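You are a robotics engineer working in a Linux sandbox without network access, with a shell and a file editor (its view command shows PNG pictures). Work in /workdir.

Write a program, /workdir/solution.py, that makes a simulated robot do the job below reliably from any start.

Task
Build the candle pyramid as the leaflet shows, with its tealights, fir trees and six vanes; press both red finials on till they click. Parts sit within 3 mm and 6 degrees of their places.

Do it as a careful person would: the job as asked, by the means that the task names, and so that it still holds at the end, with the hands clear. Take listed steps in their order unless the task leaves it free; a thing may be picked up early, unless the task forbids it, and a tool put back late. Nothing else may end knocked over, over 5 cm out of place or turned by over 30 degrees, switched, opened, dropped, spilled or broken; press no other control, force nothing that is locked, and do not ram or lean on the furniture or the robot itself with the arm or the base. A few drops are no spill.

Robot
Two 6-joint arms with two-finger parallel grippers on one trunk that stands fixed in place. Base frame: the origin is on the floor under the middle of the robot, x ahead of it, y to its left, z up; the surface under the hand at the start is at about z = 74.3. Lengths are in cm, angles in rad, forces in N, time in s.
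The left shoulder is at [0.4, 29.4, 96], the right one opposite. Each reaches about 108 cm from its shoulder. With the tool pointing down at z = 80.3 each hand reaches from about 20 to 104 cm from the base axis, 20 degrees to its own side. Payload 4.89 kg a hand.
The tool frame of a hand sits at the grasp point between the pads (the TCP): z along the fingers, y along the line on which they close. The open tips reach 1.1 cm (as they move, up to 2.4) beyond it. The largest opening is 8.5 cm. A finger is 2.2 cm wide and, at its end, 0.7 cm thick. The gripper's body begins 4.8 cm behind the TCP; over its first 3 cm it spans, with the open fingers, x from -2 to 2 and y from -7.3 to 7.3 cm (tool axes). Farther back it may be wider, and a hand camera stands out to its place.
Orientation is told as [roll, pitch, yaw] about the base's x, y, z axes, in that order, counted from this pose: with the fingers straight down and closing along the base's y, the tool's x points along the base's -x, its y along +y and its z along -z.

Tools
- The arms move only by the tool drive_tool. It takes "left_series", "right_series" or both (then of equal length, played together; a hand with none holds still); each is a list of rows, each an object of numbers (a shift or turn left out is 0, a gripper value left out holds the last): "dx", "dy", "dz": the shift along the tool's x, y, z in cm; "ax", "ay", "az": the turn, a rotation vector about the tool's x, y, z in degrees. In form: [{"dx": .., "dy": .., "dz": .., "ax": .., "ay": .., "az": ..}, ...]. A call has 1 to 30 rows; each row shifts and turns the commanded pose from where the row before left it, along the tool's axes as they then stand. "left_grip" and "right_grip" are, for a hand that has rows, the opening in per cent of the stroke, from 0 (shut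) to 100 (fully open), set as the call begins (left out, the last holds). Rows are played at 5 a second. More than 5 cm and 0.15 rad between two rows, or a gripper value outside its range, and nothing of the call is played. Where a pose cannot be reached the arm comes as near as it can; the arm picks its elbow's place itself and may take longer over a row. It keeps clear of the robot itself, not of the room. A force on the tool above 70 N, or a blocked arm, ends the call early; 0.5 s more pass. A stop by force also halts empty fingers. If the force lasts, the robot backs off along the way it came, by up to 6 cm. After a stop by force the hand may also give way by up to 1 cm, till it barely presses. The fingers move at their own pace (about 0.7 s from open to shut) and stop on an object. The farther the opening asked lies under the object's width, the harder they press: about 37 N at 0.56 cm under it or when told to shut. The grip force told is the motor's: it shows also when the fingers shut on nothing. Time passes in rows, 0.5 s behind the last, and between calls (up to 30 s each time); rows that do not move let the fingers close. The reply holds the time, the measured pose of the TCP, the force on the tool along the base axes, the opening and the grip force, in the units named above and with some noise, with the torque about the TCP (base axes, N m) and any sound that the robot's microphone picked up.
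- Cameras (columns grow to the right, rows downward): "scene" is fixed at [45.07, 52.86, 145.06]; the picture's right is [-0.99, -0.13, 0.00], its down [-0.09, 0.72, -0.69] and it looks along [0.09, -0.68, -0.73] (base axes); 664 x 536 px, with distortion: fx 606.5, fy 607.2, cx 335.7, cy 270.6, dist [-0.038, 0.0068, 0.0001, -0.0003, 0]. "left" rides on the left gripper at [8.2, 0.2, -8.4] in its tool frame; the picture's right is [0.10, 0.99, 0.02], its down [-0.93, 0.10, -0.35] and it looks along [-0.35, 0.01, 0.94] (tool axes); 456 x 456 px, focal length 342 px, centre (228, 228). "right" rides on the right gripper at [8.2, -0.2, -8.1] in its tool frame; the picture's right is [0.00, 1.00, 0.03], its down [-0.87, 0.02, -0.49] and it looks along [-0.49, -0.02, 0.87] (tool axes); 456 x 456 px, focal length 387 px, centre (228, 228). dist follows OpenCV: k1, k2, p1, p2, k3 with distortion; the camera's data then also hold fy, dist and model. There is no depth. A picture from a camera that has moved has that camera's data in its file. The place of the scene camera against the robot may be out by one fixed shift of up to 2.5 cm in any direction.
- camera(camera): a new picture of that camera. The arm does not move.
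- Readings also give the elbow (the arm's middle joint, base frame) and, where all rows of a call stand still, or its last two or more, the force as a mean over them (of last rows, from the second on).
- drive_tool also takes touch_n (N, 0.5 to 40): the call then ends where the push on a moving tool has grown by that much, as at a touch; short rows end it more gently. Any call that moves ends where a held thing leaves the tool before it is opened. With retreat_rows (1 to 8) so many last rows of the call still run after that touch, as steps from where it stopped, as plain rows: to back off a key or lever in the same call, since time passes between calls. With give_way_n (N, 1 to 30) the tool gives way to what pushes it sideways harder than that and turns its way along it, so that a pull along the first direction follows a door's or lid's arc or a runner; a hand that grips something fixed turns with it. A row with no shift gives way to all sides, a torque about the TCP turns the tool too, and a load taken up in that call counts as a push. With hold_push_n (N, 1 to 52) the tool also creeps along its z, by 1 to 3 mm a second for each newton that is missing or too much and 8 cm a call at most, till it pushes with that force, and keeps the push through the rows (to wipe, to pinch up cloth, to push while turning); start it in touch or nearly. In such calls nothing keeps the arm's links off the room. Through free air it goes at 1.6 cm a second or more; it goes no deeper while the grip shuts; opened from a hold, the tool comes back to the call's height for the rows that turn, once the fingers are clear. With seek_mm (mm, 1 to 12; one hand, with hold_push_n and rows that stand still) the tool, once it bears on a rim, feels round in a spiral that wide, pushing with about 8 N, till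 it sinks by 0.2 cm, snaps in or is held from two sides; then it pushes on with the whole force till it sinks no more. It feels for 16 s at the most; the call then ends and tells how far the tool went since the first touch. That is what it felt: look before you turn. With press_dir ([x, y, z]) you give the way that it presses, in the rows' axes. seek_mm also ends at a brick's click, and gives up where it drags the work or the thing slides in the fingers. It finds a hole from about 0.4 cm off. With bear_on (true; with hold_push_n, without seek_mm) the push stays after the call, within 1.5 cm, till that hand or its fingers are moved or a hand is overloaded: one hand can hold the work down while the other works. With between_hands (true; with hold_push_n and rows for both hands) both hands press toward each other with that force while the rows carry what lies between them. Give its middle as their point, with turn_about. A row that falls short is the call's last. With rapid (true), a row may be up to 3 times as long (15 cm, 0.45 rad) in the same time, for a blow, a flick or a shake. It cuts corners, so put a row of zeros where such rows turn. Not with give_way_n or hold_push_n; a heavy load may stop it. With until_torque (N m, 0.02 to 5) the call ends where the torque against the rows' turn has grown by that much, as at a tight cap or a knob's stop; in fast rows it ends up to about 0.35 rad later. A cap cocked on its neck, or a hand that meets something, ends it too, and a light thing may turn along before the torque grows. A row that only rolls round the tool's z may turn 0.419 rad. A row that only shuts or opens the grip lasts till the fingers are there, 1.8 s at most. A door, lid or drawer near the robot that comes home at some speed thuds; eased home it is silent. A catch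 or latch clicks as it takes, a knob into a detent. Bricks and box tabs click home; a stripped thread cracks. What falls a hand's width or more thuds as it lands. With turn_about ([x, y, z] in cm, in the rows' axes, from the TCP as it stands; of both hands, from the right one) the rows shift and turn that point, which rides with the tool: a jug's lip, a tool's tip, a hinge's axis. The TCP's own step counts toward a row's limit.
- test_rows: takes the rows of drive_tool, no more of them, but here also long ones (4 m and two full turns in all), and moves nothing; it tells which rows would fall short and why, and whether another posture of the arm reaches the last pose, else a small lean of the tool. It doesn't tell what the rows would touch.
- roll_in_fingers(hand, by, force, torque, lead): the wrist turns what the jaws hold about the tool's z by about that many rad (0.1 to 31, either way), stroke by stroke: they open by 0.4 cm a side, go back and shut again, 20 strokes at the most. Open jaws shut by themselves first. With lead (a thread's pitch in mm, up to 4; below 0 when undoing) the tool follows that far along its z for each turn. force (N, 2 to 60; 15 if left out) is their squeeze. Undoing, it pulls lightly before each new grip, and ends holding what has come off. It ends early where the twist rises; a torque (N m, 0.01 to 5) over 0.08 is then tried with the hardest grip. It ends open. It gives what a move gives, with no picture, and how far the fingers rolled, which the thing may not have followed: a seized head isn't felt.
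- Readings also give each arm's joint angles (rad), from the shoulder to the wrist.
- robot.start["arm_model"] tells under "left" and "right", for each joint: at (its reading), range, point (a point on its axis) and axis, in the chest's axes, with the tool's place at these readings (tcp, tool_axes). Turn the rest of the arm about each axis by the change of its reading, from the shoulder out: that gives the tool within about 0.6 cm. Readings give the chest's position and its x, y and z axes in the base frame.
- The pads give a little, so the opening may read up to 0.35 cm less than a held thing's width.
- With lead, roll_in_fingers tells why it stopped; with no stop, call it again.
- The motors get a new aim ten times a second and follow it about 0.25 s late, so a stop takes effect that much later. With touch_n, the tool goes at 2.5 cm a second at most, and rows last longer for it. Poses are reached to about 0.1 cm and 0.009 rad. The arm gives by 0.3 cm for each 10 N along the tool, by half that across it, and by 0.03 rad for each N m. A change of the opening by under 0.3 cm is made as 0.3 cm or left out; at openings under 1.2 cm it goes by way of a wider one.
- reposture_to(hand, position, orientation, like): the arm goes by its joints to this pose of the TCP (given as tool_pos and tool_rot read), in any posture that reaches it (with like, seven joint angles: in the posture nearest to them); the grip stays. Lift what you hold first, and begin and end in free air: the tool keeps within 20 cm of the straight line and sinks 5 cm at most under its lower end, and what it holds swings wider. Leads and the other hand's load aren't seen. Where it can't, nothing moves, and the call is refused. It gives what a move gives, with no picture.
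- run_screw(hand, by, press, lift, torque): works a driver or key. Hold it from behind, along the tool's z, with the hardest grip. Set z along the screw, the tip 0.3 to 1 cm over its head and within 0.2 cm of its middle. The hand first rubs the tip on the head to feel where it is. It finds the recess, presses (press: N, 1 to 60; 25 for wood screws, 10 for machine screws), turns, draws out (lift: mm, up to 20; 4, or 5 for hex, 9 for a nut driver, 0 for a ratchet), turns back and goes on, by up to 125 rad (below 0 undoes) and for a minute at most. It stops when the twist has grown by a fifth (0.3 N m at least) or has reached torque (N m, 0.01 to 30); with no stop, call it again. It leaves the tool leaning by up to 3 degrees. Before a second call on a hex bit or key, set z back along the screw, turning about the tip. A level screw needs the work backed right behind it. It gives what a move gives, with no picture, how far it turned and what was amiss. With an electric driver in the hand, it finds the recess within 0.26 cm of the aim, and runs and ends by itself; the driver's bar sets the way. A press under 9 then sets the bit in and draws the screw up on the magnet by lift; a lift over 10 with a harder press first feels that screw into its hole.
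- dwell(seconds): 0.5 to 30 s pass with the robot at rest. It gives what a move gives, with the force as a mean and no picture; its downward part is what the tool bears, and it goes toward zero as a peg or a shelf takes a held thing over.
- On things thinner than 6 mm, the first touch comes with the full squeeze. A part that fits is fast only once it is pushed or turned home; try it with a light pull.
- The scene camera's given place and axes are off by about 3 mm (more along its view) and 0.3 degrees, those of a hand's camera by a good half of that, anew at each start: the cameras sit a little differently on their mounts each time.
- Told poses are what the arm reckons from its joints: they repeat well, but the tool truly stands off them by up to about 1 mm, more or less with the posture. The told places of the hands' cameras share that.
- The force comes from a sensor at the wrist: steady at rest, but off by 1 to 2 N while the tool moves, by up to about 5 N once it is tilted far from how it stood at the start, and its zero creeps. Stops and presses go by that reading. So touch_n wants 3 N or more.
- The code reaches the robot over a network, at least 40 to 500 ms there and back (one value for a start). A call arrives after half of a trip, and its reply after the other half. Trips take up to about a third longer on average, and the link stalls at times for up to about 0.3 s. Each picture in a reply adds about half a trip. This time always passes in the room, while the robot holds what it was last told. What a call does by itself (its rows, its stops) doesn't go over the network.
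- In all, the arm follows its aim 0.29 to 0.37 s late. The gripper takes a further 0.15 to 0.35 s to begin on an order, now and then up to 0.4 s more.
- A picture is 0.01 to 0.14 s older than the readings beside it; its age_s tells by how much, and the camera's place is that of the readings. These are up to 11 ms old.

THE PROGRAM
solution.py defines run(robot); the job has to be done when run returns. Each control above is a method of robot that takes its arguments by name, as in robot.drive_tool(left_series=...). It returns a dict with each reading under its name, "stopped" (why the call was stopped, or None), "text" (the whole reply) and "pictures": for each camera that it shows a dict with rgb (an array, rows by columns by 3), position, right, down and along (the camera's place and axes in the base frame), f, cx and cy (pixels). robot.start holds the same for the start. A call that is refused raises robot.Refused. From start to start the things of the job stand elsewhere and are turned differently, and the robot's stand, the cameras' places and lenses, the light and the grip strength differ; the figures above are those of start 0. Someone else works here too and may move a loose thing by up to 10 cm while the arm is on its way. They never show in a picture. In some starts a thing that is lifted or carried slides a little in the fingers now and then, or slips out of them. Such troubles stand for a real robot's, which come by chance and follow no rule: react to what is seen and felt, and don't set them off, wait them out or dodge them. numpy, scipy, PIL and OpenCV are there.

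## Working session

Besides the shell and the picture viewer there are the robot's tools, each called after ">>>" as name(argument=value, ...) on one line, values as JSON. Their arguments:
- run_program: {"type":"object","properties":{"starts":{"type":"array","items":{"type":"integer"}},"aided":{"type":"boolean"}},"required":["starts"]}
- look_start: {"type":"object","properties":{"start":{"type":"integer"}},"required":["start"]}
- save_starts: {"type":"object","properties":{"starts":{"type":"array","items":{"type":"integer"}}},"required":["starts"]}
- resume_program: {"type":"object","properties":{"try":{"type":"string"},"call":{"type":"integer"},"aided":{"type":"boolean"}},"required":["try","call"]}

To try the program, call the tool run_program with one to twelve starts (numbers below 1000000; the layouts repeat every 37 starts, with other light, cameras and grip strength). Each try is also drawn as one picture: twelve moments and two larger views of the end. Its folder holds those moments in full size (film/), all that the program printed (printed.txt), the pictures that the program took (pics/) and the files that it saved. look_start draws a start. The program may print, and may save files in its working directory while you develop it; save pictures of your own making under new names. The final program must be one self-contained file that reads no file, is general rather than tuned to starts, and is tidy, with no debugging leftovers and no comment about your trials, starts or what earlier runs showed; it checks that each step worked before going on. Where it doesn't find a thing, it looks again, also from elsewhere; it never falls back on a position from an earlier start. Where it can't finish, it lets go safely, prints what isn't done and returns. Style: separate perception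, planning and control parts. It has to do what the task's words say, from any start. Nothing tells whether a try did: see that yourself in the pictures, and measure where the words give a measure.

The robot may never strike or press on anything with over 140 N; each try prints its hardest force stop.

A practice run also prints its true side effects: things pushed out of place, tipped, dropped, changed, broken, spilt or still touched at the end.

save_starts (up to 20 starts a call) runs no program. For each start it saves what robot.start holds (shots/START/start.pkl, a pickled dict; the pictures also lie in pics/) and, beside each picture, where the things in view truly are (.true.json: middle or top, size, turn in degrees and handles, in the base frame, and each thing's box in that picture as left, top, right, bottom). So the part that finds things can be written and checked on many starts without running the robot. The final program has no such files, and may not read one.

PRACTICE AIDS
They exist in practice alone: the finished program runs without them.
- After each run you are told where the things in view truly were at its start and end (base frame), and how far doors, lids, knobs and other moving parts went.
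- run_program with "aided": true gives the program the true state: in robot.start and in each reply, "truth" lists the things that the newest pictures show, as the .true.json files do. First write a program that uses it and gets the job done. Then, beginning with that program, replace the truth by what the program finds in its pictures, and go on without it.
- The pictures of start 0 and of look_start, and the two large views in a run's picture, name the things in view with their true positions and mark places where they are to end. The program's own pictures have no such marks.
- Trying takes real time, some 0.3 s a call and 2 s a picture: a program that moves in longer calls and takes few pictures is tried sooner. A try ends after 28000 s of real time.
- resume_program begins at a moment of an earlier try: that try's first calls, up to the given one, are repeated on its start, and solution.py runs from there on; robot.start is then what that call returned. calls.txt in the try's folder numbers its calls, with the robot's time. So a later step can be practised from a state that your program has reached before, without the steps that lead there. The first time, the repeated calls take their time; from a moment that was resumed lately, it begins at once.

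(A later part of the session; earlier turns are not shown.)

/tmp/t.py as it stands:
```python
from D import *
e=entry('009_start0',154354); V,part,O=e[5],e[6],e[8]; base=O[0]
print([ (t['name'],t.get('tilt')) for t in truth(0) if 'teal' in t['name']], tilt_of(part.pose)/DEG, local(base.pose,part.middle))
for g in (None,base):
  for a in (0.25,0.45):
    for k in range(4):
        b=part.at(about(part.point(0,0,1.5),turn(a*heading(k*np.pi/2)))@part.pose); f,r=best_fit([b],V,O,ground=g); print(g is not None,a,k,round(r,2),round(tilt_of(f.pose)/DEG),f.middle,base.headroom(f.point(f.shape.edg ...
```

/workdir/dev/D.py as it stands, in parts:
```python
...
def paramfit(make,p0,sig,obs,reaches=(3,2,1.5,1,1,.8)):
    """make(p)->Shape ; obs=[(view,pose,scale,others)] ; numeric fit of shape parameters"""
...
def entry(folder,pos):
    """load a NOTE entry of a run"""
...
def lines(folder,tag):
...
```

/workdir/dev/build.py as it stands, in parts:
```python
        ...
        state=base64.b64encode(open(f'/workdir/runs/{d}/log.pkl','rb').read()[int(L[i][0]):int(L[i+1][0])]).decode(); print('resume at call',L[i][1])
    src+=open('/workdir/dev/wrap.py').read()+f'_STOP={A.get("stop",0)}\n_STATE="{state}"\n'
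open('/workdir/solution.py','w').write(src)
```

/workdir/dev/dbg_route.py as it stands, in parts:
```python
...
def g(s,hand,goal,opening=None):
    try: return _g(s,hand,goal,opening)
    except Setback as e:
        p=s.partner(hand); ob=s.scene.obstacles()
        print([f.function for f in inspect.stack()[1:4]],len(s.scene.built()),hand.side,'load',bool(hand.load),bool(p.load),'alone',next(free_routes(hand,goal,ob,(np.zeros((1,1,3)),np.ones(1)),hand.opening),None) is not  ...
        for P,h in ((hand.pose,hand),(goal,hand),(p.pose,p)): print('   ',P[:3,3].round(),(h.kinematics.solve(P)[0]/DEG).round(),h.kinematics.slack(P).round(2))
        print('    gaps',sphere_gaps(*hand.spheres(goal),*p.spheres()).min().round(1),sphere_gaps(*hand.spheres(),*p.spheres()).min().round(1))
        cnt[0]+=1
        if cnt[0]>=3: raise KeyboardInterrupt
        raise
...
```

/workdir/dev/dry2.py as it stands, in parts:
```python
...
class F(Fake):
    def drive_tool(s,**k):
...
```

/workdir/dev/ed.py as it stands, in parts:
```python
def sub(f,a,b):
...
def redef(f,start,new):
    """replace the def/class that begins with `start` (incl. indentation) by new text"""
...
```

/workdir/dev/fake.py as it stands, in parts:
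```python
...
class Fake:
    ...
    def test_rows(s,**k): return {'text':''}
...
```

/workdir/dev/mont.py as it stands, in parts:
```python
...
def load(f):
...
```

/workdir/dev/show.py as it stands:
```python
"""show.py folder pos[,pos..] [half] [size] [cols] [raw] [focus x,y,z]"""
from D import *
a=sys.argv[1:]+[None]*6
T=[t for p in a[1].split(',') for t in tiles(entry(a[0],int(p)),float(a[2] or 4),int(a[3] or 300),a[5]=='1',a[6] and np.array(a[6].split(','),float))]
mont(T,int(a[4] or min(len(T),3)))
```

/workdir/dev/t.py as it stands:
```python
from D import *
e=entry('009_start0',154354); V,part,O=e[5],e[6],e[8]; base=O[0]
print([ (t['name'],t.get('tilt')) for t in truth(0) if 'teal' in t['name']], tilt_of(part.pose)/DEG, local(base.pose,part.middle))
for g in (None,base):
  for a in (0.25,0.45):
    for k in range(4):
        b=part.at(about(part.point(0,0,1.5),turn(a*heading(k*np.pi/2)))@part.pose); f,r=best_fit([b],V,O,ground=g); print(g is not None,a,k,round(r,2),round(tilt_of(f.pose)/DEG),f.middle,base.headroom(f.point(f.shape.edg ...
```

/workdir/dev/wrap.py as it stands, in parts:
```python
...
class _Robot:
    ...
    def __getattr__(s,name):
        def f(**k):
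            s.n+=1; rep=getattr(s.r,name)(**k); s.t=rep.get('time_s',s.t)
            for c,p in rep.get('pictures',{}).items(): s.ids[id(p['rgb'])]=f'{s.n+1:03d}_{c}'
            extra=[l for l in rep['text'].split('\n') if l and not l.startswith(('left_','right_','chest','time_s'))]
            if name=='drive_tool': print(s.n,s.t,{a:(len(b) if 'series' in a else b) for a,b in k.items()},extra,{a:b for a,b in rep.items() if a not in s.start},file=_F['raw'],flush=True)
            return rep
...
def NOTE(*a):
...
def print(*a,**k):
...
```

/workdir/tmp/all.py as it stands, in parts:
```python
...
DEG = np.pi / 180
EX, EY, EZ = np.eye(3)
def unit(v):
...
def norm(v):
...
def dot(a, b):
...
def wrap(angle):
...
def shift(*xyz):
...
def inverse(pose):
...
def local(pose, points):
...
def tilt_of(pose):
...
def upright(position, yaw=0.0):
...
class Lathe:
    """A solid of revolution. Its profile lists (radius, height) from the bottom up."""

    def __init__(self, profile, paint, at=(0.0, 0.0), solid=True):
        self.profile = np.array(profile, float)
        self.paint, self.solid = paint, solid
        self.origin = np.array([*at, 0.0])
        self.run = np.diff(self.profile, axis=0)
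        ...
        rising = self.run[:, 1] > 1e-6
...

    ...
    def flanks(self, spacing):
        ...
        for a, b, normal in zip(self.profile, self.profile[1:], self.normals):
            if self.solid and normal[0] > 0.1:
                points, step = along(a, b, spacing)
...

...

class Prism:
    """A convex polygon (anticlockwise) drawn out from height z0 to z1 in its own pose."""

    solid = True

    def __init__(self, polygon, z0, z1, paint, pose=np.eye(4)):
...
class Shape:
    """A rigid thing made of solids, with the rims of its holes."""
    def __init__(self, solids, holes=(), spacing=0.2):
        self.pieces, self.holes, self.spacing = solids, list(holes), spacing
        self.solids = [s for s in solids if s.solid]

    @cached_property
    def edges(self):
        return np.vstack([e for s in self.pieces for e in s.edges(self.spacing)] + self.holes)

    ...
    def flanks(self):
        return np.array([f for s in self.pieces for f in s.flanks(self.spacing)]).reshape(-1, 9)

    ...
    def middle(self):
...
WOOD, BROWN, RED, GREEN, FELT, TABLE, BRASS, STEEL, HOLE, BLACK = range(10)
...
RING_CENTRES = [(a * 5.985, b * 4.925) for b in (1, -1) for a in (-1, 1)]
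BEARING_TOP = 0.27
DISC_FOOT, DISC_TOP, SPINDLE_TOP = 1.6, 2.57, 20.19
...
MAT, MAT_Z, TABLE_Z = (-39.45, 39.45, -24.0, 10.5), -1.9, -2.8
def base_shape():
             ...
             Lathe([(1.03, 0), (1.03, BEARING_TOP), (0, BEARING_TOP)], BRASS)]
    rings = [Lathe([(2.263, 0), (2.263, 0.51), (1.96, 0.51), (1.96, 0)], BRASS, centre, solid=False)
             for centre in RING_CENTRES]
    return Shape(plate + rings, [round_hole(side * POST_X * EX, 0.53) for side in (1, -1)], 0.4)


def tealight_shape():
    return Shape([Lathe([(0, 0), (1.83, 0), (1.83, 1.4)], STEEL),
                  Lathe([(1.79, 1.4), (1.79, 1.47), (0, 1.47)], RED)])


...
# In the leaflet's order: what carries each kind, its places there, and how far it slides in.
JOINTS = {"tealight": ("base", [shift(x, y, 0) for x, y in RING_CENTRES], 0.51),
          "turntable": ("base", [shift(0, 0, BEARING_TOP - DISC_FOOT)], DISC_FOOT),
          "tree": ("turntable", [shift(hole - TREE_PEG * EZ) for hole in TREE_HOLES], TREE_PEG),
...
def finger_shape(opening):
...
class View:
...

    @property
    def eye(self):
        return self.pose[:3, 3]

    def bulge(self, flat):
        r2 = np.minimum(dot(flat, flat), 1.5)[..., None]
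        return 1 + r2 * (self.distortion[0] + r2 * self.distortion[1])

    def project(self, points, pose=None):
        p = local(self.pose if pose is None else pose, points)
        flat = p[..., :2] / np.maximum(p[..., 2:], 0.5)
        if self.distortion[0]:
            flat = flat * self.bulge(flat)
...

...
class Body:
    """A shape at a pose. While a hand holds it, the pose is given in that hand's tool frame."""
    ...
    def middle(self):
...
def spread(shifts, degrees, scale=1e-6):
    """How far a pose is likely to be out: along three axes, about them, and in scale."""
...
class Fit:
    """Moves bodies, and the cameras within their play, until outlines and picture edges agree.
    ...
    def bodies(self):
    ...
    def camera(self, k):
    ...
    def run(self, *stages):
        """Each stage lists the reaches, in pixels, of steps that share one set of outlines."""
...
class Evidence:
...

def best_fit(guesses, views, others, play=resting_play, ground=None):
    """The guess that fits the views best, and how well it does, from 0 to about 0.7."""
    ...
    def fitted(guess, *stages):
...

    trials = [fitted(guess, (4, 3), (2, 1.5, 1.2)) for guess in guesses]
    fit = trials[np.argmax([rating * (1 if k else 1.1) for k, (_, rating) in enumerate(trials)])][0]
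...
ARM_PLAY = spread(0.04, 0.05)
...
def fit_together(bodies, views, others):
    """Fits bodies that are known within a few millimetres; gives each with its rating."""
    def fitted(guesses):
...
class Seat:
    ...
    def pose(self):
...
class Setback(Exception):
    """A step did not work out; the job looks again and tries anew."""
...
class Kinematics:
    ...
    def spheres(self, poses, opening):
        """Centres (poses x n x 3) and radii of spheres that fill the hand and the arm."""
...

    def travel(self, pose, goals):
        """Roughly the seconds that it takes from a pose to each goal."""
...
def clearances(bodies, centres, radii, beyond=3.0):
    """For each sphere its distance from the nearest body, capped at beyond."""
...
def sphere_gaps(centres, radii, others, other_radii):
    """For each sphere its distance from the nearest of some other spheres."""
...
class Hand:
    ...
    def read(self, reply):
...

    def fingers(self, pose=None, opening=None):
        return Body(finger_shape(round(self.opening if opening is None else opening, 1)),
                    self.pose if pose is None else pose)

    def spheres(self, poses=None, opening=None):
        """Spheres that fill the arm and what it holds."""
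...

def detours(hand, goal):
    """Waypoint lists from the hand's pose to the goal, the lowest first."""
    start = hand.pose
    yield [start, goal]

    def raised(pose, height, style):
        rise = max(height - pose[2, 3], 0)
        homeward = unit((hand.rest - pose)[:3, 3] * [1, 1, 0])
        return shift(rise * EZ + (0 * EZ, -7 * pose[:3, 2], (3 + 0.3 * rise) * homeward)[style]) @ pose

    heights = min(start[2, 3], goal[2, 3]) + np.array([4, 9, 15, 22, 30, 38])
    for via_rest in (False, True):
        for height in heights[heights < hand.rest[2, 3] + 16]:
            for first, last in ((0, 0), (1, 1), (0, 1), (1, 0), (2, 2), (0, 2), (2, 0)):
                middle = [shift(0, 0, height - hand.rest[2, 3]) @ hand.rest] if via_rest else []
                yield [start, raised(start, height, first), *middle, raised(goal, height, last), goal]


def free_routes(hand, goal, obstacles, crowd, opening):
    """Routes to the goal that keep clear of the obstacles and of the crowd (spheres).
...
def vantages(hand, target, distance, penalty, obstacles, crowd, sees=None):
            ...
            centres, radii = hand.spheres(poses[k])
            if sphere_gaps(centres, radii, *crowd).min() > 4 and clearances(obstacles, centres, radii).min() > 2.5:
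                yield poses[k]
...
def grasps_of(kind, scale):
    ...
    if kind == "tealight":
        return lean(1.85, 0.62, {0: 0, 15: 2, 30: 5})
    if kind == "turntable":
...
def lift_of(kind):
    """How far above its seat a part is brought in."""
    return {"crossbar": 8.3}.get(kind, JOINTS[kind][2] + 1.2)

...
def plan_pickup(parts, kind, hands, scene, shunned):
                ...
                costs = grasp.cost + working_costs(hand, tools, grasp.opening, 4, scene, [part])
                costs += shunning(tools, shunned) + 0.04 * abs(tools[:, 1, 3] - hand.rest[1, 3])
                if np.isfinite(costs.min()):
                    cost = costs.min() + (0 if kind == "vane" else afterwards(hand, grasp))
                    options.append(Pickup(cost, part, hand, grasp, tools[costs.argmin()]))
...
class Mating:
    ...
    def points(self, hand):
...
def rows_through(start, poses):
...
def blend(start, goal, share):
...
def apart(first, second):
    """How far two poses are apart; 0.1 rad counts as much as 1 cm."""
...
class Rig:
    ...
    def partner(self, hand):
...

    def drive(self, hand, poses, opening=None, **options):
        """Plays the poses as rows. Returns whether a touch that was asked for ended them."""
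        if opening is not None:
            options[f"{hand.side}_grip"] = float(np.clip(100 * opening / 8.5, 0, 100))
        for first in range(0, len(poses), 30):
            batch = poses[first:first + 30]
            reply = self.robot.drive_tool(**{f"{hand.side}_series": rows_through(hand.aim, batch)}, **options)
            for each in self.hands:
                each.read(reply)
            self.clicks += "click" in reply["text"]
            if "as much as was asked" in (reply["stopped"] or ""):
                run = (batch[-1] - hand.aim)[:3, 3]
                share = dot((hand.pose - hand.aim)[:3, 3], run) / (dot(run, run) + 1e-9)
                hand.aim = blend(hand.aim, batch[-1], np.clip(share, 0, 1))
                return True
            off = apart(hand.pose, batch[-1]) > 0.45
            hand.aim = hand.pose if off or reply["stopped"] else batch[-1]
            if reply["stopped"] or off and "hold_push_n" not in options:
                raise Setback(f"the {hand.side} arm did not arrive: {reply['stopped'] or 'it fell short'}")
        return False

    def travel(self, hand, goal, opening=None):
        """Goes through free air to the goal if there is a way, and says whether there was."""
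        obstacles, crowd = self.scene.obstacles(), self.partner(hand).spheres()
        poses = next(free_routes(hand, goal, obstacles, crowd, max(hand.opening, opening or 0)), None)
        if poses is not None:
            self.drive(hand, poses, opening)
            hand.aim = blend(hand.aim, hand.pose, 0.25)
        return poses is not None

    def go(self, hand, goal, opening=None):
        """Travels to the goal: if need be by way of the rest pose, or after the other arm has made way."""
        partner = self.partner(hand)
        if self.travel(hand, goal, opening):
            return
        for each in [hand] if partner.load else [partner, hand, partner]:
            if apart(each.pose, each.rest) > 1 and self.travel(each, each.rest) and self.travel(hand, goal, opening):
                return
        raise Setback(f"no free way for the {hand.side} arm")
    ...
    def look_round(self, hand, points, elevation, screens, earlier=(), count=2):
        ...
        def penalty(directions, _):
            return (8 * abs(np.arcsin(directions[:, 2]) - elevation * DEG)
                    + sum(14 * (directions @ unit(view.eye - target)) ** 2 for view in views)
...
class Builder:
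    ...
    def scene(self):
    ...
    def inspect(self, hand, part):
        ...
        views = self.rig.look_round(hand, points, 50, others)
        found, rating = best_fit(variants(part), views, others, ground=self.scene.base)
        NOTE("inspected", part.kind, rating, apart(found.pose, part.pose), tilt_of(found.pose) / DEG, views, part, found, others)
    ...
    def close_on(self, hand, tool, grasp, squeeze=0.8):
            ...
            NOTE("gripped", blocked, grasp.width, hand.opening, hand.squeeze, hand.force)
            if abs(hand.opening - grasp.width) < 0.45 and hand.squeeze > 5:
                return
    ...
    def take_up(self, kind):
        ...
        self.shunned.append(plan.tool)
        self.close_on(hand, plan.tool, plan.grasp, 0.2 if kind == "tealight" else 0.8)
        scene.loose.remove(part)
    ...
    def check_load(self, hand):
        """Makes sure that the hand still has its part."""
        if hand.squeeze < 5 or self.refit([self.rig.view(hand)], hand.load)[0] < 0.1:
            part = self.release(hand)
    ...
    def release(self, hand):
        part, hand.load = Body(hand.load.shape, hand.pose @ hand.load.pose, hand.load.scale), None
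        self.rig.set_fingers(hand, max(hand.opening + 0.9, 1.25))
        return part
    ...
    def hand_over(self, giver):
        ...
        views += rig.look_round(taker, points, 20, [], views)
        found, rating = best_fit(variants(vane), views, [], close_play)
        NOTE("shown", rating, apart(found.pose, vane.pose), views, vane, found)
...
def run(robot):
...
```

```bash
cd /workdir/dev && python - <<'E'
from ed import *
sub('20','Lathe([(1.79, 1.4), (1.79, 1.47), (0, 1.47)], RED)','Lathe([(1.5, 1.4), (1.79, 1.46), (0, 1.46)], RED)')
sub('40','''    trials = [fitted(guess, (4, 3), (2, 1.5, 1.2)) for guess in guesses]''','''    coarse = [(8, 6), (5, 4, 3)] if norm(views[0].eye - middle(views[0])) < 27 and len(views) < 4 else [(4, 3)]
    trials = [fitted(guess, *coarse, (2, 1.5, 1.2)) for guess in guesses]''')
E
python t.py | tail -8
```

```text
True 0.25 0 0.45 25 [ 32.88 -15.28  75.91] 0.16
True 0.25 1 0.18 3 [ 32.96 -15.32  75.85] -0.05
True 0.25 2 0.44 26 [ 32.88 -15.28  75.9 ] 0.15
True 0.25 3 0.46 25 [ 32.88 -15.27  75.9 ] 0.16
True 0.45 0 0.43 27 [ 32.88 -15.28  75.9 ] 0.11
True 0.45 1 0.26 15 [ 32.99 -15.26  75.78] 0.07
True 0.45 2 0.41 26 [ 32.88 -15.27  75.91] 0.14
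True 0.45 3 0.44 25 [ 32.88 -15.27  75.9 ] 0.16
```

```bash
cd /workdir/dev && python - <<'E'
from ed import *
sub('40','''    coarse = [(8, 6), (5, 4, 3)] if norm(views[0].eye - middle(views[0])) < 27 and len(views) < 4 else [(4, 3)]
''','''    coarse = [(8, 6), (5, 4, 3)] if close else [(4, 3)]
''')
sub('40','play=resting_play, ground=None):','play=resting_play, ground=None, close=False):')
sub('80','ground=self.scene.base)','ground=self.scene.base, close=True)')
sub('80','[], close_play)','[], close_play, close=True)')
sub('80','hand.squeeze > 5','hand.squeeze > 1.2')
sub('80','hand.squeeze < 5','hand.squeeze < 1.2')
sub('80','0.2 if kind','0.25 if kind')
sub('60','''hand.rest[1, 3])
''','''hand.rest[1, 3])
                costs += (0 if kind == "vane" else 6) * abs(tools[:, 2, 1])
''')
sub('/workdir/dev/wrap.py',"'chest','time_s'))]","'chest','time_s','left joints','right joints'))]")
sub('/workdir/dev/wrap.py',"if a not in s.start}","if a not in s.start and 'allow' not in a and 'mean' not in a}")
E
cd ..; python dev/build.py; cat > dev/lg.sh <<'E'
#!/bin/sh
# lg.sh folder [from-line] [count] : compact log
grep -vE '^[0-9]+ [0-9]+ [0-9]+ (there|checked$|miss|state|crossbar|hub|turntable|post|tealight|tree|finial|vane)' /workdir/runs/$1/log.txt | sed -E 's/0\.([0-9])/.\1/g; s/-\.00/0/g; s/([ [])\.00/\10/g' | tail -n +${2:-1} | head -${3:-80} | cut -c1-170
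E
chmod +x dev/lg.sh
```

```text
(no output)
```

>>> run_program(starts=[0])

```text
start 0: the program ran to its end; ended at 855 s after 443 calls; force stops 0; side effects: none; picture: runs/010_start0/film.png
truly, at the start (base frame, cm): red tealight middle [46.3, -0.4, 76.0], turned 83.0 degrees; red tealight middle [45.8, -12.3, 76.0], turned -39.0 degrees; red tealight middle [32.9, -15.3, 75.8], turned -91.0 degrees; red tealight middle [43.6, -20.0, 76.0], turned -131.0 degrees; turntable with spindle middle [65.3, 2.6, 85.5], turned -99.0 degrees; green fir tree middle [54.0, -1.9, 78.3], turned -176.0 degrees; green fir tree middle [47.4, 5.4, 78.3], turned -21.0 degrees; green fir tree middle [62.7, 13.1, 78.3], turned -169.0 degrees; turned post middle [66.7, 11.3, 83.2], turned -129.0 degrees; turned post middle [67.6, 17.1, 83.2], turned -99.0 degrees; brown crossbar middle [38.4, -12.5, 76.6], turned 90.0 degrees; slotted vane hub middle [59.5, -38.1, 77.2], turned -99.0 degrees; wooden vane middle [32.8, -32.7, 75.4], turned -46.0 degrees; wooden vane middle [39.9, -56.3, 75.9], turned 168.0 degrees; wooden vane middle [34.7, -46.8, 76.6], turned 83.0 degrees; wooden vane middle [42.1, -36.4, 76.1], turned -74.0 degrees
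truly, at the end (base frame, cm): red tealight middle [63.9, -12.4, 78.0], turned 24.0 degrees; red tealight middle [54.1, -10.8, 78.0], turned 91.0 degrees; red tealight middle [61.9, -24.3, 78.0], turned -119.0 degrees; red tealight middle [48.0, -14.3, 77.0], turned -102.0 degrees; turntable with spindle middle [65.3, 2.6, 85.5], turned -99.0 degrees; green fir tree middle [54.0, -1.9, 78.3], turned -176.0 degrees; green fir tree middle [47.4, 5.4, 78.3], turned -21.0 degrees; green fir tree middle [62.7, 13.1, 78.3], turned -169.0 degrees; turned post middle [66.7, 11.3, 83.2], turned -129.0 degrees; turned post middle [67.6, 17.1, 83.2], turned -99.0 degrees; brown crossbar middle [38.4, -12.5, 76.6], turned 90.0 degrees; slotted vane hub middle [59.5, -38.1, 77.2], turned -99.0 degrees; wooden vane middle [32.8, -32.7, 75.4], turned -46.0 degrees; wooden vane middle [39.9, -56.3, 75.9], turned 168.0 degrees; wooden vane middle [34.7, -46.8, 76.6], turned 82.0 degrees; wooden vane middle [42.1, -36.4, 76.1], turned -74.0 degrees
Stopped: no way to take up a tealight.
```

```bash
cd /workdir && dev/lg.sh 010_start0 3 200 | grep -v collected | head -62; cat tmp/r1.txt | grep built
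```

```text
41809 37 77 inspected tealight .44 .80 .45
49205 37 77 pickup tealight right 1.46 3.76 .45 [43.68 -2.10 78.23]
57451 42 88 PRINT Trying again: the right arm did not arrive: stopped in row 1 (right hand): the held thing left the tool; the commanded pose is now the measured one.
57624 46 96 inspected tealight .46 .36 1.42
65020 46 96 pickup tealight right 2.31 3.76 1.42 [45.92 -12.37 78.23]
66172 48 100 checked tealight
73619 48 100 PRINT Trying again: a tealight is no longer where it was.
82827 60 120 inspected tealight .50 .31 1.02
90011 60 120 pickup tealight left 2.30 3.76 1.02 [46.31 -.39 78.26]
98033 65 133 gripped False 3.76 3.69 5.10 [0 -.10 .10]
98267 67 135 refit tealight .35 [.01 -.07 .03] [.39 2.84 .20]
104693 73 146 look failed no free way for the right arm
104753 73 146 look failed no free way for the right arm
104813 73 146 look failed no free way for the right arm
104873 75 151 refit tealight .31 [.05 .04 -.06] [2.44 -2.88 .12] base .44 [.05 -.10 -.02] [-.05 .09 .01]
113673 77 156 felt False .82 .20 [-.30 .40 3.70]
113905 81 159 refit tealight .42 [-.09 -.12 .09] [-4.47 2.41 6.66] base .47 [.02 -.01 .02] [-.06 .08 -.07]
121439 81 159 placed tealight .42 [.01 -.13 .28] 5.10
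121683 81 159 PRINT Trying again: the tealight does not sit in its place.
121761 86 172 inspected tealight .52 .91 1.46
128947 86 172 pickup tealight right 1.63 3.76 1.46 [62.05 -24.27 8.19]
136623 91 183 gripped False 3.76 3.69 8.00 [.20 1.40 .30]
136857 93 185 refit tealight .43 [-.03 -.04 .20] [.02 .30 .02]
143284 100 201 refit tealight .39 [.08 .01 -.14] [-1.16 -2.74 .06] base .40 [-.03 .07 -.04] [-.04 -.18 .12]
152083 102 205 felt True .80 .15 [0 .50 1.70]
152315 103 207 felt True .80 .15 [0 .60 1.20]
152547 107 209 refit tealight .43 [-.13 -.02 .15] [.90 3.12 -1.00] base .44 [-.01 .02 .06] [.03 .02 .02]
160081 107 209 placed tealight .43 [.05 -.09 .23] 3.16
170092 111 219 inspected tealight .37 .93 1.94
177278 111 219 pickup tealight right 1.83 3.76 1.94 [45.90 -12.38 78.23]
185130 115 227 PRINT Trying again: the fingers met something.
185195 119 235 inspected tealight .38 .68 2.05
192381 119 235 pickup tealight right 2.46 3.76 2.05 [45.90 -12.39 78.24]
200233 123 243 PRINT Trying again: the fingers met something.
200298 128 254 inspected tealight .41 .52 1.32
207484 128 254 pickup tealight right 2.89 3.76 1.32 [45.88 -12.33 78.25]
215336 132 266 PRINT Trying again: the fingers met something.
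215401 137 278 inspected tealight .42 1.96 27.21
222585 137 278 pickup tealight left 3.50 3.76 27.21 [31.97 -15.18 77.78]
230435 142 289 gripped False 3.76 3.65 19.40 [1.10 .30 -.40]
230669 143 290 PRINT Trying again: the left arm did not arrive: stopped in row 1 (left hand): the held thing left the tool; the commanded pose is now the measured one.
230840 150 304 refit tealight .38 [-.55 -.06 .07] [.10 6.08 .02] base .47 [-.01 -.04 -.03] [.05 .05 -.04]
239459 156 319 refit tealight .29 [-.01 0 -.01] [-.28 .29 .11] base .48 [-.01 .02 -.03] [.05 -.05 -.05]
248259 158 323 felt True .83 .15 [.10 0 .70]
248491 159 325 felt False .83 .14 [-.20 .50 4.10]
248723 163 328 refit tealight .37 [-.01 .01 .03] [.24 3.30 1.10] base .51 [.04 -.01 .01] [0 -.03 -.10]
256257 163 328 placed tealight .37 [-.06 -.01 .16] 3.35
266267 168 340 inspected tealight .32 .13 1.36
273453 168 340 pickup tealight right 1.87 3.76 1.36 [45.85 -12.37 78.22]
281304 172 349 PRINT Trying again: the fingers met something.
281369 176 356 inspected tealight .42 .34 1.85
288555 176 356 pickup tealight right 2.44 3.76 1.85 [45.86 -12.40 78.25]
296406 181 365 gripped False 3.76 3.65 4.50 [-.40 .60 .90]
296640 183 367 refit tealight .44 [-.01 -.04 .11] [.13 -.60 0]
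303067 191 386 refit tealight .36 [.04 -.02 -.02] [-.22 -.12 -.10] base .40 [-.01 .06 .03] [.01 -.10 .03]
312047 194 391 felt True .83 .18 [-.50 .60 .10]
312279 195 393 felt True .83 .18 [-.70 1.10 .50]
312511 199 396 refit tealight .47 [-.01 .04 -.09] [.85 1.95 .49] base .42 [-.04 -.02 .01] [0 .01 .11]
320045 199 396 placed tealight .47 [.01 .07 .07] 1.86
329752 207 413 look failed the left arm did not arrive: it fell short
329825 208 415 look failed the left arm did not arrive: it fell short
348517 233 464 PRINT Trying again: no way to take up a tealight.
1 built 20 sim 1275 cpu 85 turns 19 {"[17]the vane can't be put in the way it is held.": 2, "[18]the vane can't be put in the way it is held.": 2}
```

```bash
cd /workdir/dev && sed -i 's|s/0\\.(\[0-9\])/.\\1/g|s/([^0-9])0\\.([0-9])/\\1.\\2/g|' lg.sh && python show.py 010_start0 113905,152547,143284 3 300 4; grep -E '^(205|206|207|208) ' ../runs/010_start0/raw.txt | cut -c1-400
```

```text
205 410.3 {'left_series': 10} [] {}
207 412.7 {'left_series': 9} ['left hand out of reach, approached as far as the arm can: row 7 (row 7: the arm would meet the other arm; short by 0.5 cm and 0.017 rad)'] {'left hand out of reach, approached as far as the arm can': 'row 7 (row 7: the arm would meet the other arm; short by 0.5 cm and 0.017 rad)'}
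208 414.6 {'left_series': 7} ['left hand out of reach, approached as far as the arm can: row 5 (row 5: the arm would meet the other arm; short by 1.1 cm and 0.017 rad)'] {'left hand out of reach, approached as far as the arm can': 'row 5 (row 5: the arm would meet the other arm; short by 1.1 cm and 0.017 rad)'}
```

View /workdir/v/a.png

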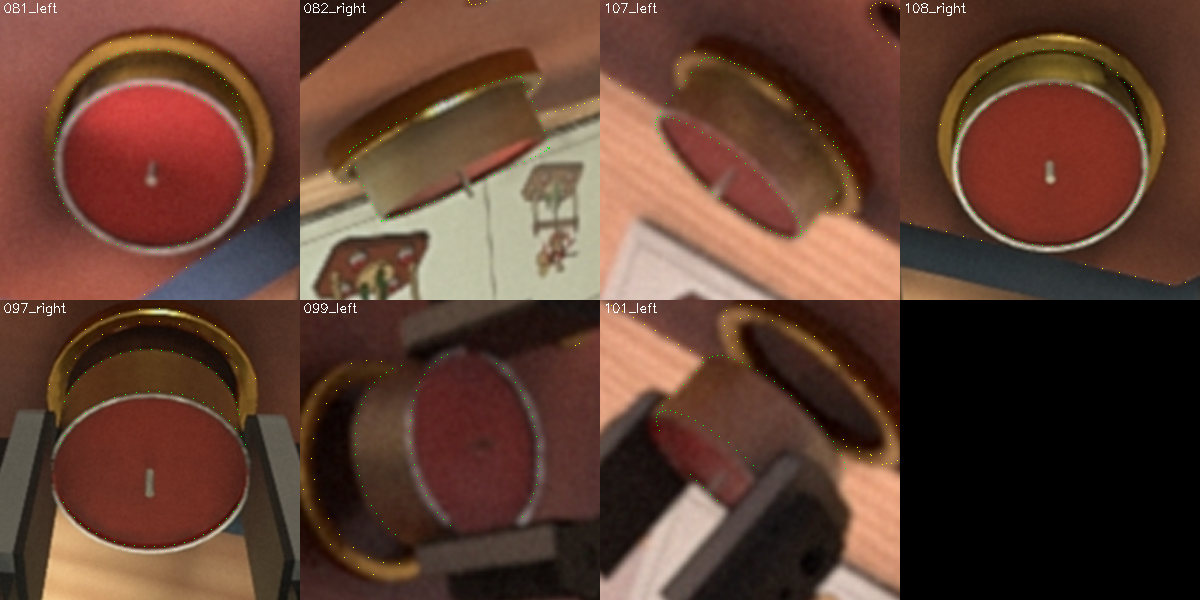

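```bash
cd /workdir/dev && python - <<'E'
from ed import *
sub('10','def __init__(self, profile, paint, at=(0.0, 0.0), solid=True):','def __init__(self, profile, paint, at=(0.0, 0.0)):')
sub('10','''        self.profile = np.array(profile, float)
        self.paint, self.solid = paint, solid
''','''        self.profile, self.paint = np.array(profile, float), paint
''')
sub('10','if self.solid and normal[0] > 0.1:','if normal[0] > 0.1:')
sub('10','''class Prism:
    """A convex polygon (anticlockwise) drawn out from height z0 to z1 in its own pose."""

    solid = True
''','''class Ring(Lathe):
    """A low round wall, seen from above."""

    def __init__(self, inner, outer, height, paint, at):
        super().__init__([(outer, 0), (outer, height), (inner, height), (inner, 0)], paint, at)
        self.inner, self.outer, self.height = inner, outer, height

    def blocks(self, points, eye, grow):
        p, d = points - self.origin, eye - points
        below = self.height + grow - p[:, 2:]
        radii = norm(np.array([p, p + d * below / np.maximum(d[:, 2:], 0.1)])[..., :2])
        return (below[:, 0] > 0) & (radii.max(0) > self.inner - grow) & (radii.min(0) < self.outer + grow)

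    def distance(self, points):
        radius = norm((points - self.origin)[:, :2])
        return np.max([self.inner - radius, radius - self.outer, points[:, 2] - self.height, -points[:, 2]], 0)


class Prism:
    """A convex polygon (anticlockwise) drawn out from height z0 to z1 in its own pose."""
''')
sub('10','''        self.pieces, self.holes, self.spacing = solids, list(holes), spacing
        self.solids = [s for s in solids if s.solid]
''','''        self.solids, self.holes, self.spacing = solids, list(holes), spacing
''')
sub('10','[e for s in self.pieces','[e for s in self.solids'); sub('10','[f for s in self.pieces','[f for s in self.solids')
sub('20','''[Lathe([(2.263, 0), (2.263, 0.51), (1.96, 0.51), (1.96, 0)], BRASS, centre, solid=False)
             for centre in RING_CENTRES]''','[Ring(1.96, 2.263, 0.51, BRASS, centre) for centre in RING_CENTRES]')
E
cat > t.py <<'E'
from D import *
def make(p):
    r0,r,h,rw,hw=p; return Shape([Lathe([(0,0),(r0,0),(r,h),(0,h)],STEEL),Lathe([(rw-.3,h+hw-.06),(rw,h+hw),(0,h+hw)],RED)])
E=[entry(f,p) for f in ('009_start0','010_start0') for p,l in lines(f,'inspected')]
E=[e for e in E if e[4]<3 and abs(local(e[8][0].pose,e[7].pose[:3,3])[2]+1.9)<.3][::2]; print(len(E),[round(local(e[8][0].pose,e[7].pose[:3,3])[2]/e[7].scale,2) for e in E])
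p=np.array([1.83,1.85,1.45,1.73,.02])
for it in range(3):
    sh=make(p); obs=[]
    for e in E:
        base=e[8][0]; P=upright([*e[7].middle[:2],base.pose[2,3]+MAT_Z*base.scale]); f=Fit([(Body(sh,P,base.scale),spread((.2,.2,.03),.01))],e[5],e[8],jitter=ARM_PLAY).run((2,1.5,1,1))
        for k,v in enumerate(e[5]): obs.append((v,v.pose@inverse(f.camera(k))@f.bodies[0].pose,base.scale,e[8]))
    p,s=paramfit(make,p,[.05,.05,.05,.05,.0005],obs,(1.5,1,.8)); print(p,s)
E
python t.py
```

```text
8 [np.float64(-1.8), np.float64(-1.8), np.float64(-1.83), np.float64(-1.8), np.float64(-1.83), np.float64(-1.88), np.float64(-1.86), np.float64(-1.78)]
[1.84 1.81 1.47 1.75 0.02] 0.4333994913863226
[1.84 1.79 1.47 1.76 0.02] 0.4952992565231196
[1.84 1.78 1.48 1.76 0.02] 0.5177625967095902
```

```bash
cd /workdir/dev && python - <<'E'
from ed import *
sub('20','Lathe([(1.5, 1.4), (1.79, 1.46), (0, 1.46)], RED)','Lathe([(1.5, 1.44), (1.755, 1.5), (0, 1.5)], RED)')
sub('20','(1.83, 0), (1.83, 1.4)','(1.845, 0), (1.845, 1.4)')
E
cat > t.py <<'E'
from D import *
for p,l in lines('010_start0','refit'):
    e=entry('010_start0',p); F=fit_together(e[3],e[2],e[5]); b,r=F[0]
    if b.holder: print(p,len(e[2]),'held',round(r,2),b.pose[:3,3],(b.pose[:2,2]/DEG).round(1))
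    else: print(p,'seat',round(r,2),local(F[1][0].pose,b.pose[:3,3])/b.scale,round(tilt_of(b.pose)/DEG,1))
E
python t.py
```

```text
98267 1 held 0.45 [-0.03 -0.06  2.91] [-1.4 -0.2]
104873 3 held 0.37 [-0.04 -0.05  2.94] [-1.1 -0.4]
113905 seat 0.58 [5.94 4.96 0.09] 1.1
136857 1 held 0.61 [-0.   -0.04  2.75] [ 1.4 -0.1]
143284 3 held 0.44 [-0.05 -0.03  2.84] [2.  0.1]
152547 seat 0.57 [-5.94  4.95  0.12] 0.5
230840 3 held 0.44 [ 0.55 -0.06  2.85] [-7.3  0.5]
239459 3 held 0.37 [ 0.57 -0.06  2.85] [-7.5  1. ]
248723 seat 0.43 [5.95 4.99 0.08] 1.3
296640 1 held 0.52 [ 0.01 -0.03  2.8 ] [ 2.1 -0.2]
303067 3 held 0.45 [-0.03 -0.06  2.83] [ 2.2 -0. ]
312511 seat 0.62 [-5.99 -4.84  0.07] 0.3
```

```bash
cd /workdir/dev && grep -E "collected|^[0-9]+ [0-9]+ [0-9]+ tealight" ../runs/010_start0/log.txt | head -6 | cut -c1-120; P=$(grep collected ../runs/010_start0/log.txt | sed -n 2p | cut -d' ' -f1); python show.py 010_start0 $P 3 330 3
```

```text
13125 33 54 tealight [0.46 0.35 0.32 0.23 0.10 0.08 0.07]
13975 33 54 collected {}
73695 56 110 tealight [0.05 0.05 0.04 0.03]
73888 56 110 collected {'tealight': 1}
329898 233 464 tealight [0.05 0.04 0.04 0.04]
330091 233 464 collected {'tealight': 1}
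```

View /workdir/v/a.png

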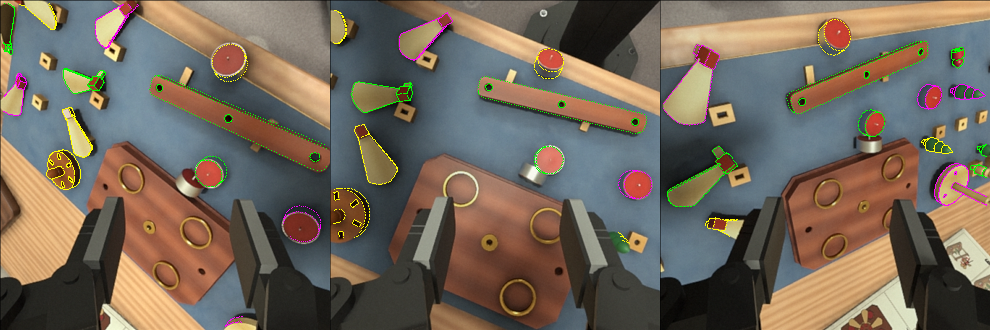

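```bash
cd /workdir/dev && python - <<'E'
from ed import *
sub('20','[shift(x, y, 0) for x, y in RING_CENTRES], 0.51)','[shift(x, y, 0.09) for x, y in RING_CENTRES], 0.42)')
sub('60','lean(1.85, 0.62,','lean(1.85, 0.72,')
redef('70','    def drive(','''
    def drive(self, hand, poses, opening=None, **options):
        """Plays the poses as rows. Returns whether a touch that was asked for ended them."""
        if opening is not None:
            options[f"{hand.side}_grip"] = float(np.clip(100 * opening / 8.5, 0, 100))
        poses = list(poses)
        for _ in range(len(poses) // 30 + 6):
            if not poses:
                return False
            batch = poses[:30]
            reply = self.robot.drive_tool(**{f"{hand.side}_series": rows_through(hand.aim, batch)}, **options)
            for each in self.hands:
                each.read(reply)
            self.clicks += "click" in reply["text"]
            stopped = reply["stopped"] or "out of reach" * ("out of reach" in reply["text"])
            if not stopped:
                hand.aim, poses = batch[-1], poses[30:]
            elif "as much as was asked" in stopped:
                run = (batch[-1] - hand.aim)[:3, 3]
                share = dot((hand.pose - hand.aim)[:3, 3], run) / (dot(run, run) + 1e-9)
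                hand.aim = blend(hand.aim, batch[-1], np.clip(share, 0, 1))
                return True
            else:
                hand.aim = hand.pose
                NOTE("stopped", stopped[:70], hand.opening, hand.squeeze)
                if "left the tool" not in stopped:
                    break
                if hand.load and not hand.grips:
                    self.scene.lost.append(hand.unload())
                    raise Setback(f"a {self.scene.lost[-1].kind} slipped out of the fingers")
                poses = poses[np.argmin([apart(hand.pose, pose) for pose in batch]):]
        raise Setback(f"the {hand.side} arm did not arrive ({stopped})")

    def reaches(self, hand, poses):
        """Whether the robot itself would play the poses to the end."""
        rows = rows_through(hand.aim, poses[::-(len(poses) // 31 + 1)][::-1])
        return "fall short" not in self.robot.test_rows(**{f"{hand.side}_series": rows})["text"]
''')
redef('70','    def travel(','''
    def travel(self, hand, goal, opening=None):
        """Goes through free air to the goal if there is a way, and says whether there was."""
        obstacles, crowd = self.scene.obstacles(), self.partner(hand).spheres()
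        for poses in itertools.islice(free_routes(hand, goal, obstacles, crowd, max(hand.opening, opening or 0)), 5):
            if self.reaches(hand, poses):
                self.drive(hand, poses, opening)
                hand.aim = blend(hand.aim, hand.pose, 0.25)
                return True
            NOTE("refused", hand.side, sphere_gaps(*hand.spheres(poses), *crowd).min(), poses, self.hands)
        return False
''')
sub('55','''    def fingers(self, pose=None, opening=None):
        return Body(finger_shape(round(self.opening if opening is None else opening, 1)),
                    self.pose if pose is None else pose)
''','''    @property
    def grips(self):
        return self.squeeze > 1.2

    def unload(self):
        """Gives up the held part, at its pose in the room."""
        part, self.load = self.load, None
        return Body(part.shape, self.pose @ part.pose, part.scale)

    def fingers(self):
        return Body(finger_shape(round(self.opening, 1)), self.pose)
''')
redef('55','def detours','''
def detours(hand, goal):
    """Waypoint lists from the hand's pose to the goal, the shortest first."""
    start = hand.pose
    yield [start, goal]

    def exits(pose, height):
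        rise = max(height - pose[2, 3], 0)
        homeward = unit((hand.rest - pose)[:3, 3] * [1, 1, 0])
        return [shift(rise * EZ + aside) @ pose
                for aside in (0, -7 * pose[:3, 2], (3 + 0.3 * rise) * homeward, 18 * homeward, -12 * EX)]

    heights = min(start[2, 3], goal[2, 3]) + np.array([4, 9, 15, 22, 30, 38])
    ways = [[start, first, *middle, last, goal] for height in heights[heights < hand.rest[2, 3] + 16]
            for first, last in itertools.product(exits(start, height), exits(goal, height))
            for middle in ([], [shift(0, 0, height - hand.rest[2, 3]) @ hand.rest])]
    yield from sorted(ways, key=lambda way: norm(np.diff(way, axis=0)[:, :3, 3]).sum())
''')
sub('80','abs(hand.opening - grasp.width) < 0.45 and hand.squeeze > 1.2','hand.grips and abs(hand.opening - grasp.width) < 0.45')
sub('80','hand.squeeze < 1.2 or','not hand.grips or')
sub('80','''        part, hand.load = Body(hand.load.shape, hand.pose @ hand.load.pose, hand.load.scale), None
''','''        part = hand.unload()
''')
sub('55','''            if sphere_gaps(centres, radii, *crowd).min() > 4 and clearances(obstacles, centres, radii).min() > 2.5:''','''            if ((sphere_gaps(centres, radii, *crowd) > np.where(radii > 3, 7, 4)).all()
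                    and clearances(obstacles, centres, radii).min() > 2.5):''')
sub('70','8 * abs(np.arcsin(directions[:, 2]) - elevation * DEG)','25 * (np.arcsin(directions[:, 2]) - elevation * DEG) ** 2')
sub('/workdir/dev/wrap.py',"if name=='drive_tool':","if name=='drive_tool' or 'fall short' in rep['text']:")
E
cd ..; python dev/build.py; cd dev; export OMP_NUM_THREADS=1; (nohup python dry2.py 0 1 2 3 4 5 8 12 14 17 24 25 30 > ../tmp/r1.txt 2>&1 &)
```

```text
(no output)
```

>>> run_program(starts=[0])

```text
start 0: the program ran to its end; ended at 1010 s after 683 calls; force stops 0; side effects: py table is still touched; picture: runs/011_start0/film.png
truly, at the start (base frame, cm): red tealight middle [46.3, -0.4, 76.0], turned 83.0 degrees; red tealight middle [45.8, -12.3, 76.0], turned -39.0 degrees; red tealight middle [32.9, -15.3, 75.8], turned -91.0 degrees; red tealight middle [43.6, -20.0, 76.0], turned -131.0 degrees; turntable with spindle middle [65.3, 2.6, 85.5], turned -99.0 degrees; green fir tree middle [54.0, -1.9, 78.3], turned -176.0 degrees; green fir tree middle [47.4, 5.4, 78.3], turned -21.0 degrees; green fir tree middle [62.7, 13.1, 78.3], turned -169.0 degrees; turned post middle [66.7, 11.3, 83.2], turned -129.0 degrees; turned post middle [67.6, 17.1, 83.2], turned -99.0 degrees; brown crossbar middle [38.4, -12.5, 76.6], turned 90.0 degrees; slotted vane hub middle [59.5, -38.1, 77.2], turned -99.0 degrees; wooden vane middle [32.8, -32.7, 75.4], turned -46.0 degrees; wooden vane middle [39.9, -56.3, 75.9], turned 168.0 degrees; wooden vane middle [34.7, -46.8, 76.6], turned 83.0 degrees; wooden vane middle [42.1, -36.4, 76.1], turned -74.0 degrees
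truly, at the end (base frame, cm): red tealight middle [52.1, -22.6, 78.0], turned 47.0 degrees; red tealight middle [61.8, -24.2, 78.0], turned -78.0 degrees; red tealight middle [54.0, -10.7, 78.0], turned -120.0 degrees; red tealight middle [63.8, -12.3, 78.0], turned -122.0 degrees; turntable with spindle middle [58.0, -17.5, 88.7], turned -69.0 degrees; green fir tree middle [54.0, -1.9, 78.3], turned -176.0 degrees; green fir tree middle [47.4, 5.4, 78.3], turned -21.0 degrees; green fir tree middle [62.7, 13.1, 78.3], turned -169.0 degrees; turned post middle [66.7, 11.3, 83.2], turned -129.0 degrees; turned post middle [67.6, 17.1, 83.2], turned -99.0 degrees; brown crossbar middle [38.4, -12.5, 76.6], turned 90.0 degrees; slotted vane hub middle [59.5, -38.1, 77.2], turned -99.0 degrees; wooden vane middle [32.8, -32.7, 75.4], turned -46.0 degrees; wooden vane middle [42.1, -36.4, 76.1], turned -74.0 degrees; wooden vane middle [50.7, -35.4, 76.5], turned 39.0 degrees; wooden vane middle [50.8, -52.9, 76.3], turned -20.0 degrees
Stopped: the turntable does not go in.
```

```bash
cd /workdir && dev/lg.sh 011_start0 3 400 | grep -vE 'refit tealight|inspected tealight|pickup tealight' | head -48; cat tmp/r1.txt
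```

```text
57451 62 90 gripped False 3.76 3.69 7.30 [-.30 .40 .40]
73331 76 112 felt True .81 .08 [-.80 .10 -.30]
81307 80 115 placed tealight .58 [.02 -.09 .13] 1.38
106506 94 139 gripped False 3.76 3.69 7.20 [-.30 1.10 .90]
122386 108 160 felt True .81 .06 [.10 .10 .90]
130362 112 163 placed tealight .59 [-.06 -.01 0] .26
155557 126 188 gripped False 3.76 3.69 7.70 [-.90 -.50 .70]
171437 140 209 felt True .81 .08 [-.60 1.10 1.50]
179413 144 212 placed tealight .55 [-.05 .06 .06] 1.21
204604 158 234 stopped stopped in row 1 (left hand): the held thing left the tool; the comman 3.65 .90
204720 159 236 gripped False 3.76 3.65 5.80 [.90 .20 -.30]
220600 173 255 felt False .77 .06 [-.20 .10 2.10]
228576 177 258 placed tealight .48 [.02 -.06 .06] 1.61
238335 183 267 inspected turntable .52 .07 .14
245738 183 267 pickup turntable left 1.99 1.35 55.01 [64.88 2.77 83.23]
253811 189 279 gripped False 1.35 1.29 23.00 [2.30 1.10 -.40]
254045 191 281 refit turntable .45 [-.02 -.06 .05] [-.03 -.07 44.33]
260690 203 297 refit turntable .53 [-.01 .06 -.07] [.03 .11 .62] base .50 [-.01 .02 -.04] [-.02 .02 .10]
269709 205 302 felt True 2.01 .43 [3.40 1.30 1.10]
269941 206 304 felt True 2.01 .43 [3.10 1.20 1.80]
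270173 215 314 refit turntable .53 [0 -.02 0] [0 .03 -.58] base .52 [0 .01 .01] [.03 0 -.03]
279373 218 321 felt True 1.87 .42 [3.20 1.30 1.40]
279605 219 323 felt True 1.87 .42 [3.40 1.20 1.50]
279837 228 333 refit turntable .54 [-.01 .02 .02] [0 -.01 .27] base .52 [-.01 0 0] [0 .02 -.01]
288856 230 339 felt True 1.96 .42 [3.30 1.20 1.30]
289088 231 340 felt True 1.96 .42 [3.20 1.40 2.00]
289320 240 351 refit turntable .53 [.02 .01 0] [.02 -.01 .18] base .52 [0 .01 0] [0 0 .03]
298701 245 359 felt True 2.01 .45 [3.20 1.00 2.10]
298933 246 361 felt True 2.01 .45 [3.50 .90 1.90]
299165 255 372 refit turntable .54 [-.01 -.01 -.01] [.02 .01 -.40] base .52 [.01 0 .01] [0 0 -.04]
308546 260 380 felt True 1.93 .41 [3.10 1.50 1.60]
308778 261 382 felt True 1.93 .41 [3.00 1.50 1.40]
309010 262 384 PRINT Trying again: the turntable does not go in.
309078 266 388 look failed no free way for the right arm
309138 266 388 look failed no free way for the right arm
309198 266 388 look failed no free way for the right arm
309258 266 388 look failed no free way for the right arm
309318 266 388 PRINT Trying again: no free way for the right arm.
309387 280 428 refit turntable .52 [-.04 0 .03] [-.05 -.11 .82] base .54 [-.06 0 .01] [0 0 -.03]
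318768 284 435 felt True 2.03 .43 [.40 -1.40 -.60]
319000 285 437 felt True 2.03 .43 [.50 -1.30 -.70]
319232 294 446 refit turntable .52 [-.01 -.02 .01] [0 .01 .17] base .55 [.01 .01 .01] [-.04 .01 -.01]
328251 296 452 felt True 1.98 .42 [.10 -1.60 -.80]
328483 297 453 felt True 1.98 .42 [.40 -2.00 -.30]
328715 306 463 refit turntable .52 [.01 .01 0] [.05 .03 .32] base .53 [-.01 -.03 -.01] [0 .01 -.01]
337915 309 469 felt True 1.95 .43 [-.20 -1.70 -.70]
338147 310 471 felt True 1.95 .43 [.20 -1.60 -.10]
338379 319 480 refit turntable .52 [0 0 -.01] [-.05 -.02 .74] base .55 [-.01 0 0] [.01 -.03 .01]
0 built 2 sim 112 cpu 67 turns 0 {'[2]no free way for the right arm.': 7, 'STOP no free way for the right arm': 1}
1 built 18 sim 1114 cpu 116 turns 16 {"[17]the vane can't be put in the way it is held.": 2, "[18]the vane can't be put in the way it is held.": 2, '[18]no free way for the left arm.': 5, 'STOP no free way for the left arm': 1}
2 built 19 sim 2065 cpu 122 turns 60 {"[16]the vane can't be put in the way it is held.": 2, "[17]the vane can't be put in the way it is held.": 5, "[19]the vane can't be put in the way it is held.": 7, "STOP the vane can't be put in the way it is held": 1}
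3 built 18 sim 1783 cpu 99 turns 49 {"[16]the vane can't be put in the way it is held.": 1, "[17]the vane can't be put in the way it is held.": 3, "[18]the vane can't be put in the way it is held.": 7, "STOP the vane can't be put in the way it is held": 1}
4 built 16 sim 1321 cpu 92 turns 32 {"[16]the vane can't be put in the way it is held.": 7, "STOP the vane can't be put in the way it is held": 1}
5 built 11 sim 558 cpu 80 turns 0 {'[11]no free way for the right arm.': 7, 'STOP no free way for the right arm': 1}
8 built 10 sim 443 cpu 115 turns 0 {'[10]no free way for the right arm.': 1, '[10]no free way for the left arm.': 6, 'STOP no free way for the left arm': 1}
12 built 16 sim 826 cpu 108 turns 0 {'[16]no free way for the left arm.': 7, 'STOP no free way for the left arm': 1}
14 built 12 sim 506 cpu 77 turns 0 {'[12]no way to take up a finial.': 7, 'STOP no way to take up a finial': 1}
17 built 12 sim 517 cpu 60 turns 1 {'[4]no free way for the right arm.': 1, '[12]no way to take up a finial.': 7, 'STOP no way to take up a finial': 1}
24 built 7 sim 262 cpu 42 turns 0 {'[7]no way to take up a tree.': 7, 'STOP no way to take up a tree': 1}
25 built 11 sim 562 cpu 78 turns 0 {'[11]no free way for the right arm.': 7, 'STOP no free way for the right arm': 1}
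30 built 3 sim 216 cpu 17 turns 0 {'[3]no free way for the left arm.': 7, 'STOP no free way for the left arm': 1}
```

```bash
cd /workdir/dev && python - <<'E'
from ed import *
sub('20','[shift(0, 0, BEARING_TOP - DISC_FOOT)], DISC_FOOT)','[shift(0, 0, BEARING_TOP - BEARING_DEPTH)], BEARING_DEPTH)')
sub('20','BEARING_TOP = 0.27','BEARING_TOP, BEARING_DEPTH = 0.27, 1.18')
sub('60','{"crossbar": 8.3}','{"crossbar": 8.6}')
E
sed -i 's/cnt\[0\]>=3/cnt[0]>=1/' dbg_route.py; export OMP_NUM_THREADS=1; (timeout 570 python dbg_route.py 0 5 12 2>&1 | tail -15) & (sleep 1; timeout 570 python dbg_route.py 30 8 25 2>&1 | tail -15); wait; grep -c refused ../runs/011_start0/log.txt;  grep refused ../runs/011_start0/log.txt | head -5; grep "fall short" ../runs/011_start0/raw.txt | head -3 | cut -c1-300
```

```text
['look', 'look_round', 'inspect'] 2 right load False False alone True empty True
    [ 62. -24.  85.] [ -4.  -0.   0.  14.  24. 107.] [0.94]
    [47. -6. 85.] [-11.  -7. -35.   6.  18. 128.] [0.57]
    [ 51. -27.  81.] [ -61.  -19.   55. -122.   62.   67.] [0.34]
    gaps -3.4 4.1
['take_up', 'install', 'persist'] 11 right load False False alone True empty True
    [ 39. -52. 111.] [ 40.   0.  -0. -40. -24. 114.] [0.48]
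    [24. 24. 82.] [ -68.  -18.   12. -142.   35.  102.] [0.42]
    [ 39.  52. 111.] [ 40.  -0.   0. -40. -24. 114.] [0.48]
    gaps -1.5 24.4
['look', 'look_round', 'watch'] 2 right load False True alone True empty True
    [ 39. -52. 111.] [ 40.   0.   0. -40. -24. 114.] [0.48]
    [33. -4. 85.] [-64.   1.  63. 150.  30. 128.] [0.2]
    [46. -7. 81.] [-39.   0.   0. -36.  33. 100.] [0.92]
    gaps 4.1 23.4
['take_up', 'install', 'persist'] 3 left load False False alone True empty True
    [ 39.  52. 111.] [ 40.  -0.   0. -40. -24. 114.] [0.48]
    [ 30. -20.  83.] [-64. -10.  17.  60.  35. 100.] [0.49]
    [ 39. -52. 111.] [ 40.  -0.   0. -40. -24. 114.] [0.48]
    gaps 0.7 24.4
['look', 'look_round', 'watch'] 10 right load False True alone True empty True
    [48. 12. 98.] [-58. -26.  60.  89.  35.  96.] [0.26]
    [ 54. -10.  99.] [-20. -50.   1.   1.   9. 133.] [0.48]
    [58.  4. 93.] [-23.  -2.  -3. -55.  23.  95.] [1.15]
    gaps 6.6 2.9
['take_up', 'install', 'persist'] 11 right load False False alone True empty True
    [ 39. -52. 111.] [ 40.   0.   0. -40. -24. 114.] [0.48]
    [33. 31. 82.] [-66.   6.  19. -74.  54.  59.] [0.46]
    [ 39.  52. 111.] [ 40.   0.   0. -40. -24. 114.] [0.48]
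    gaps -2.2 24.4
0
```

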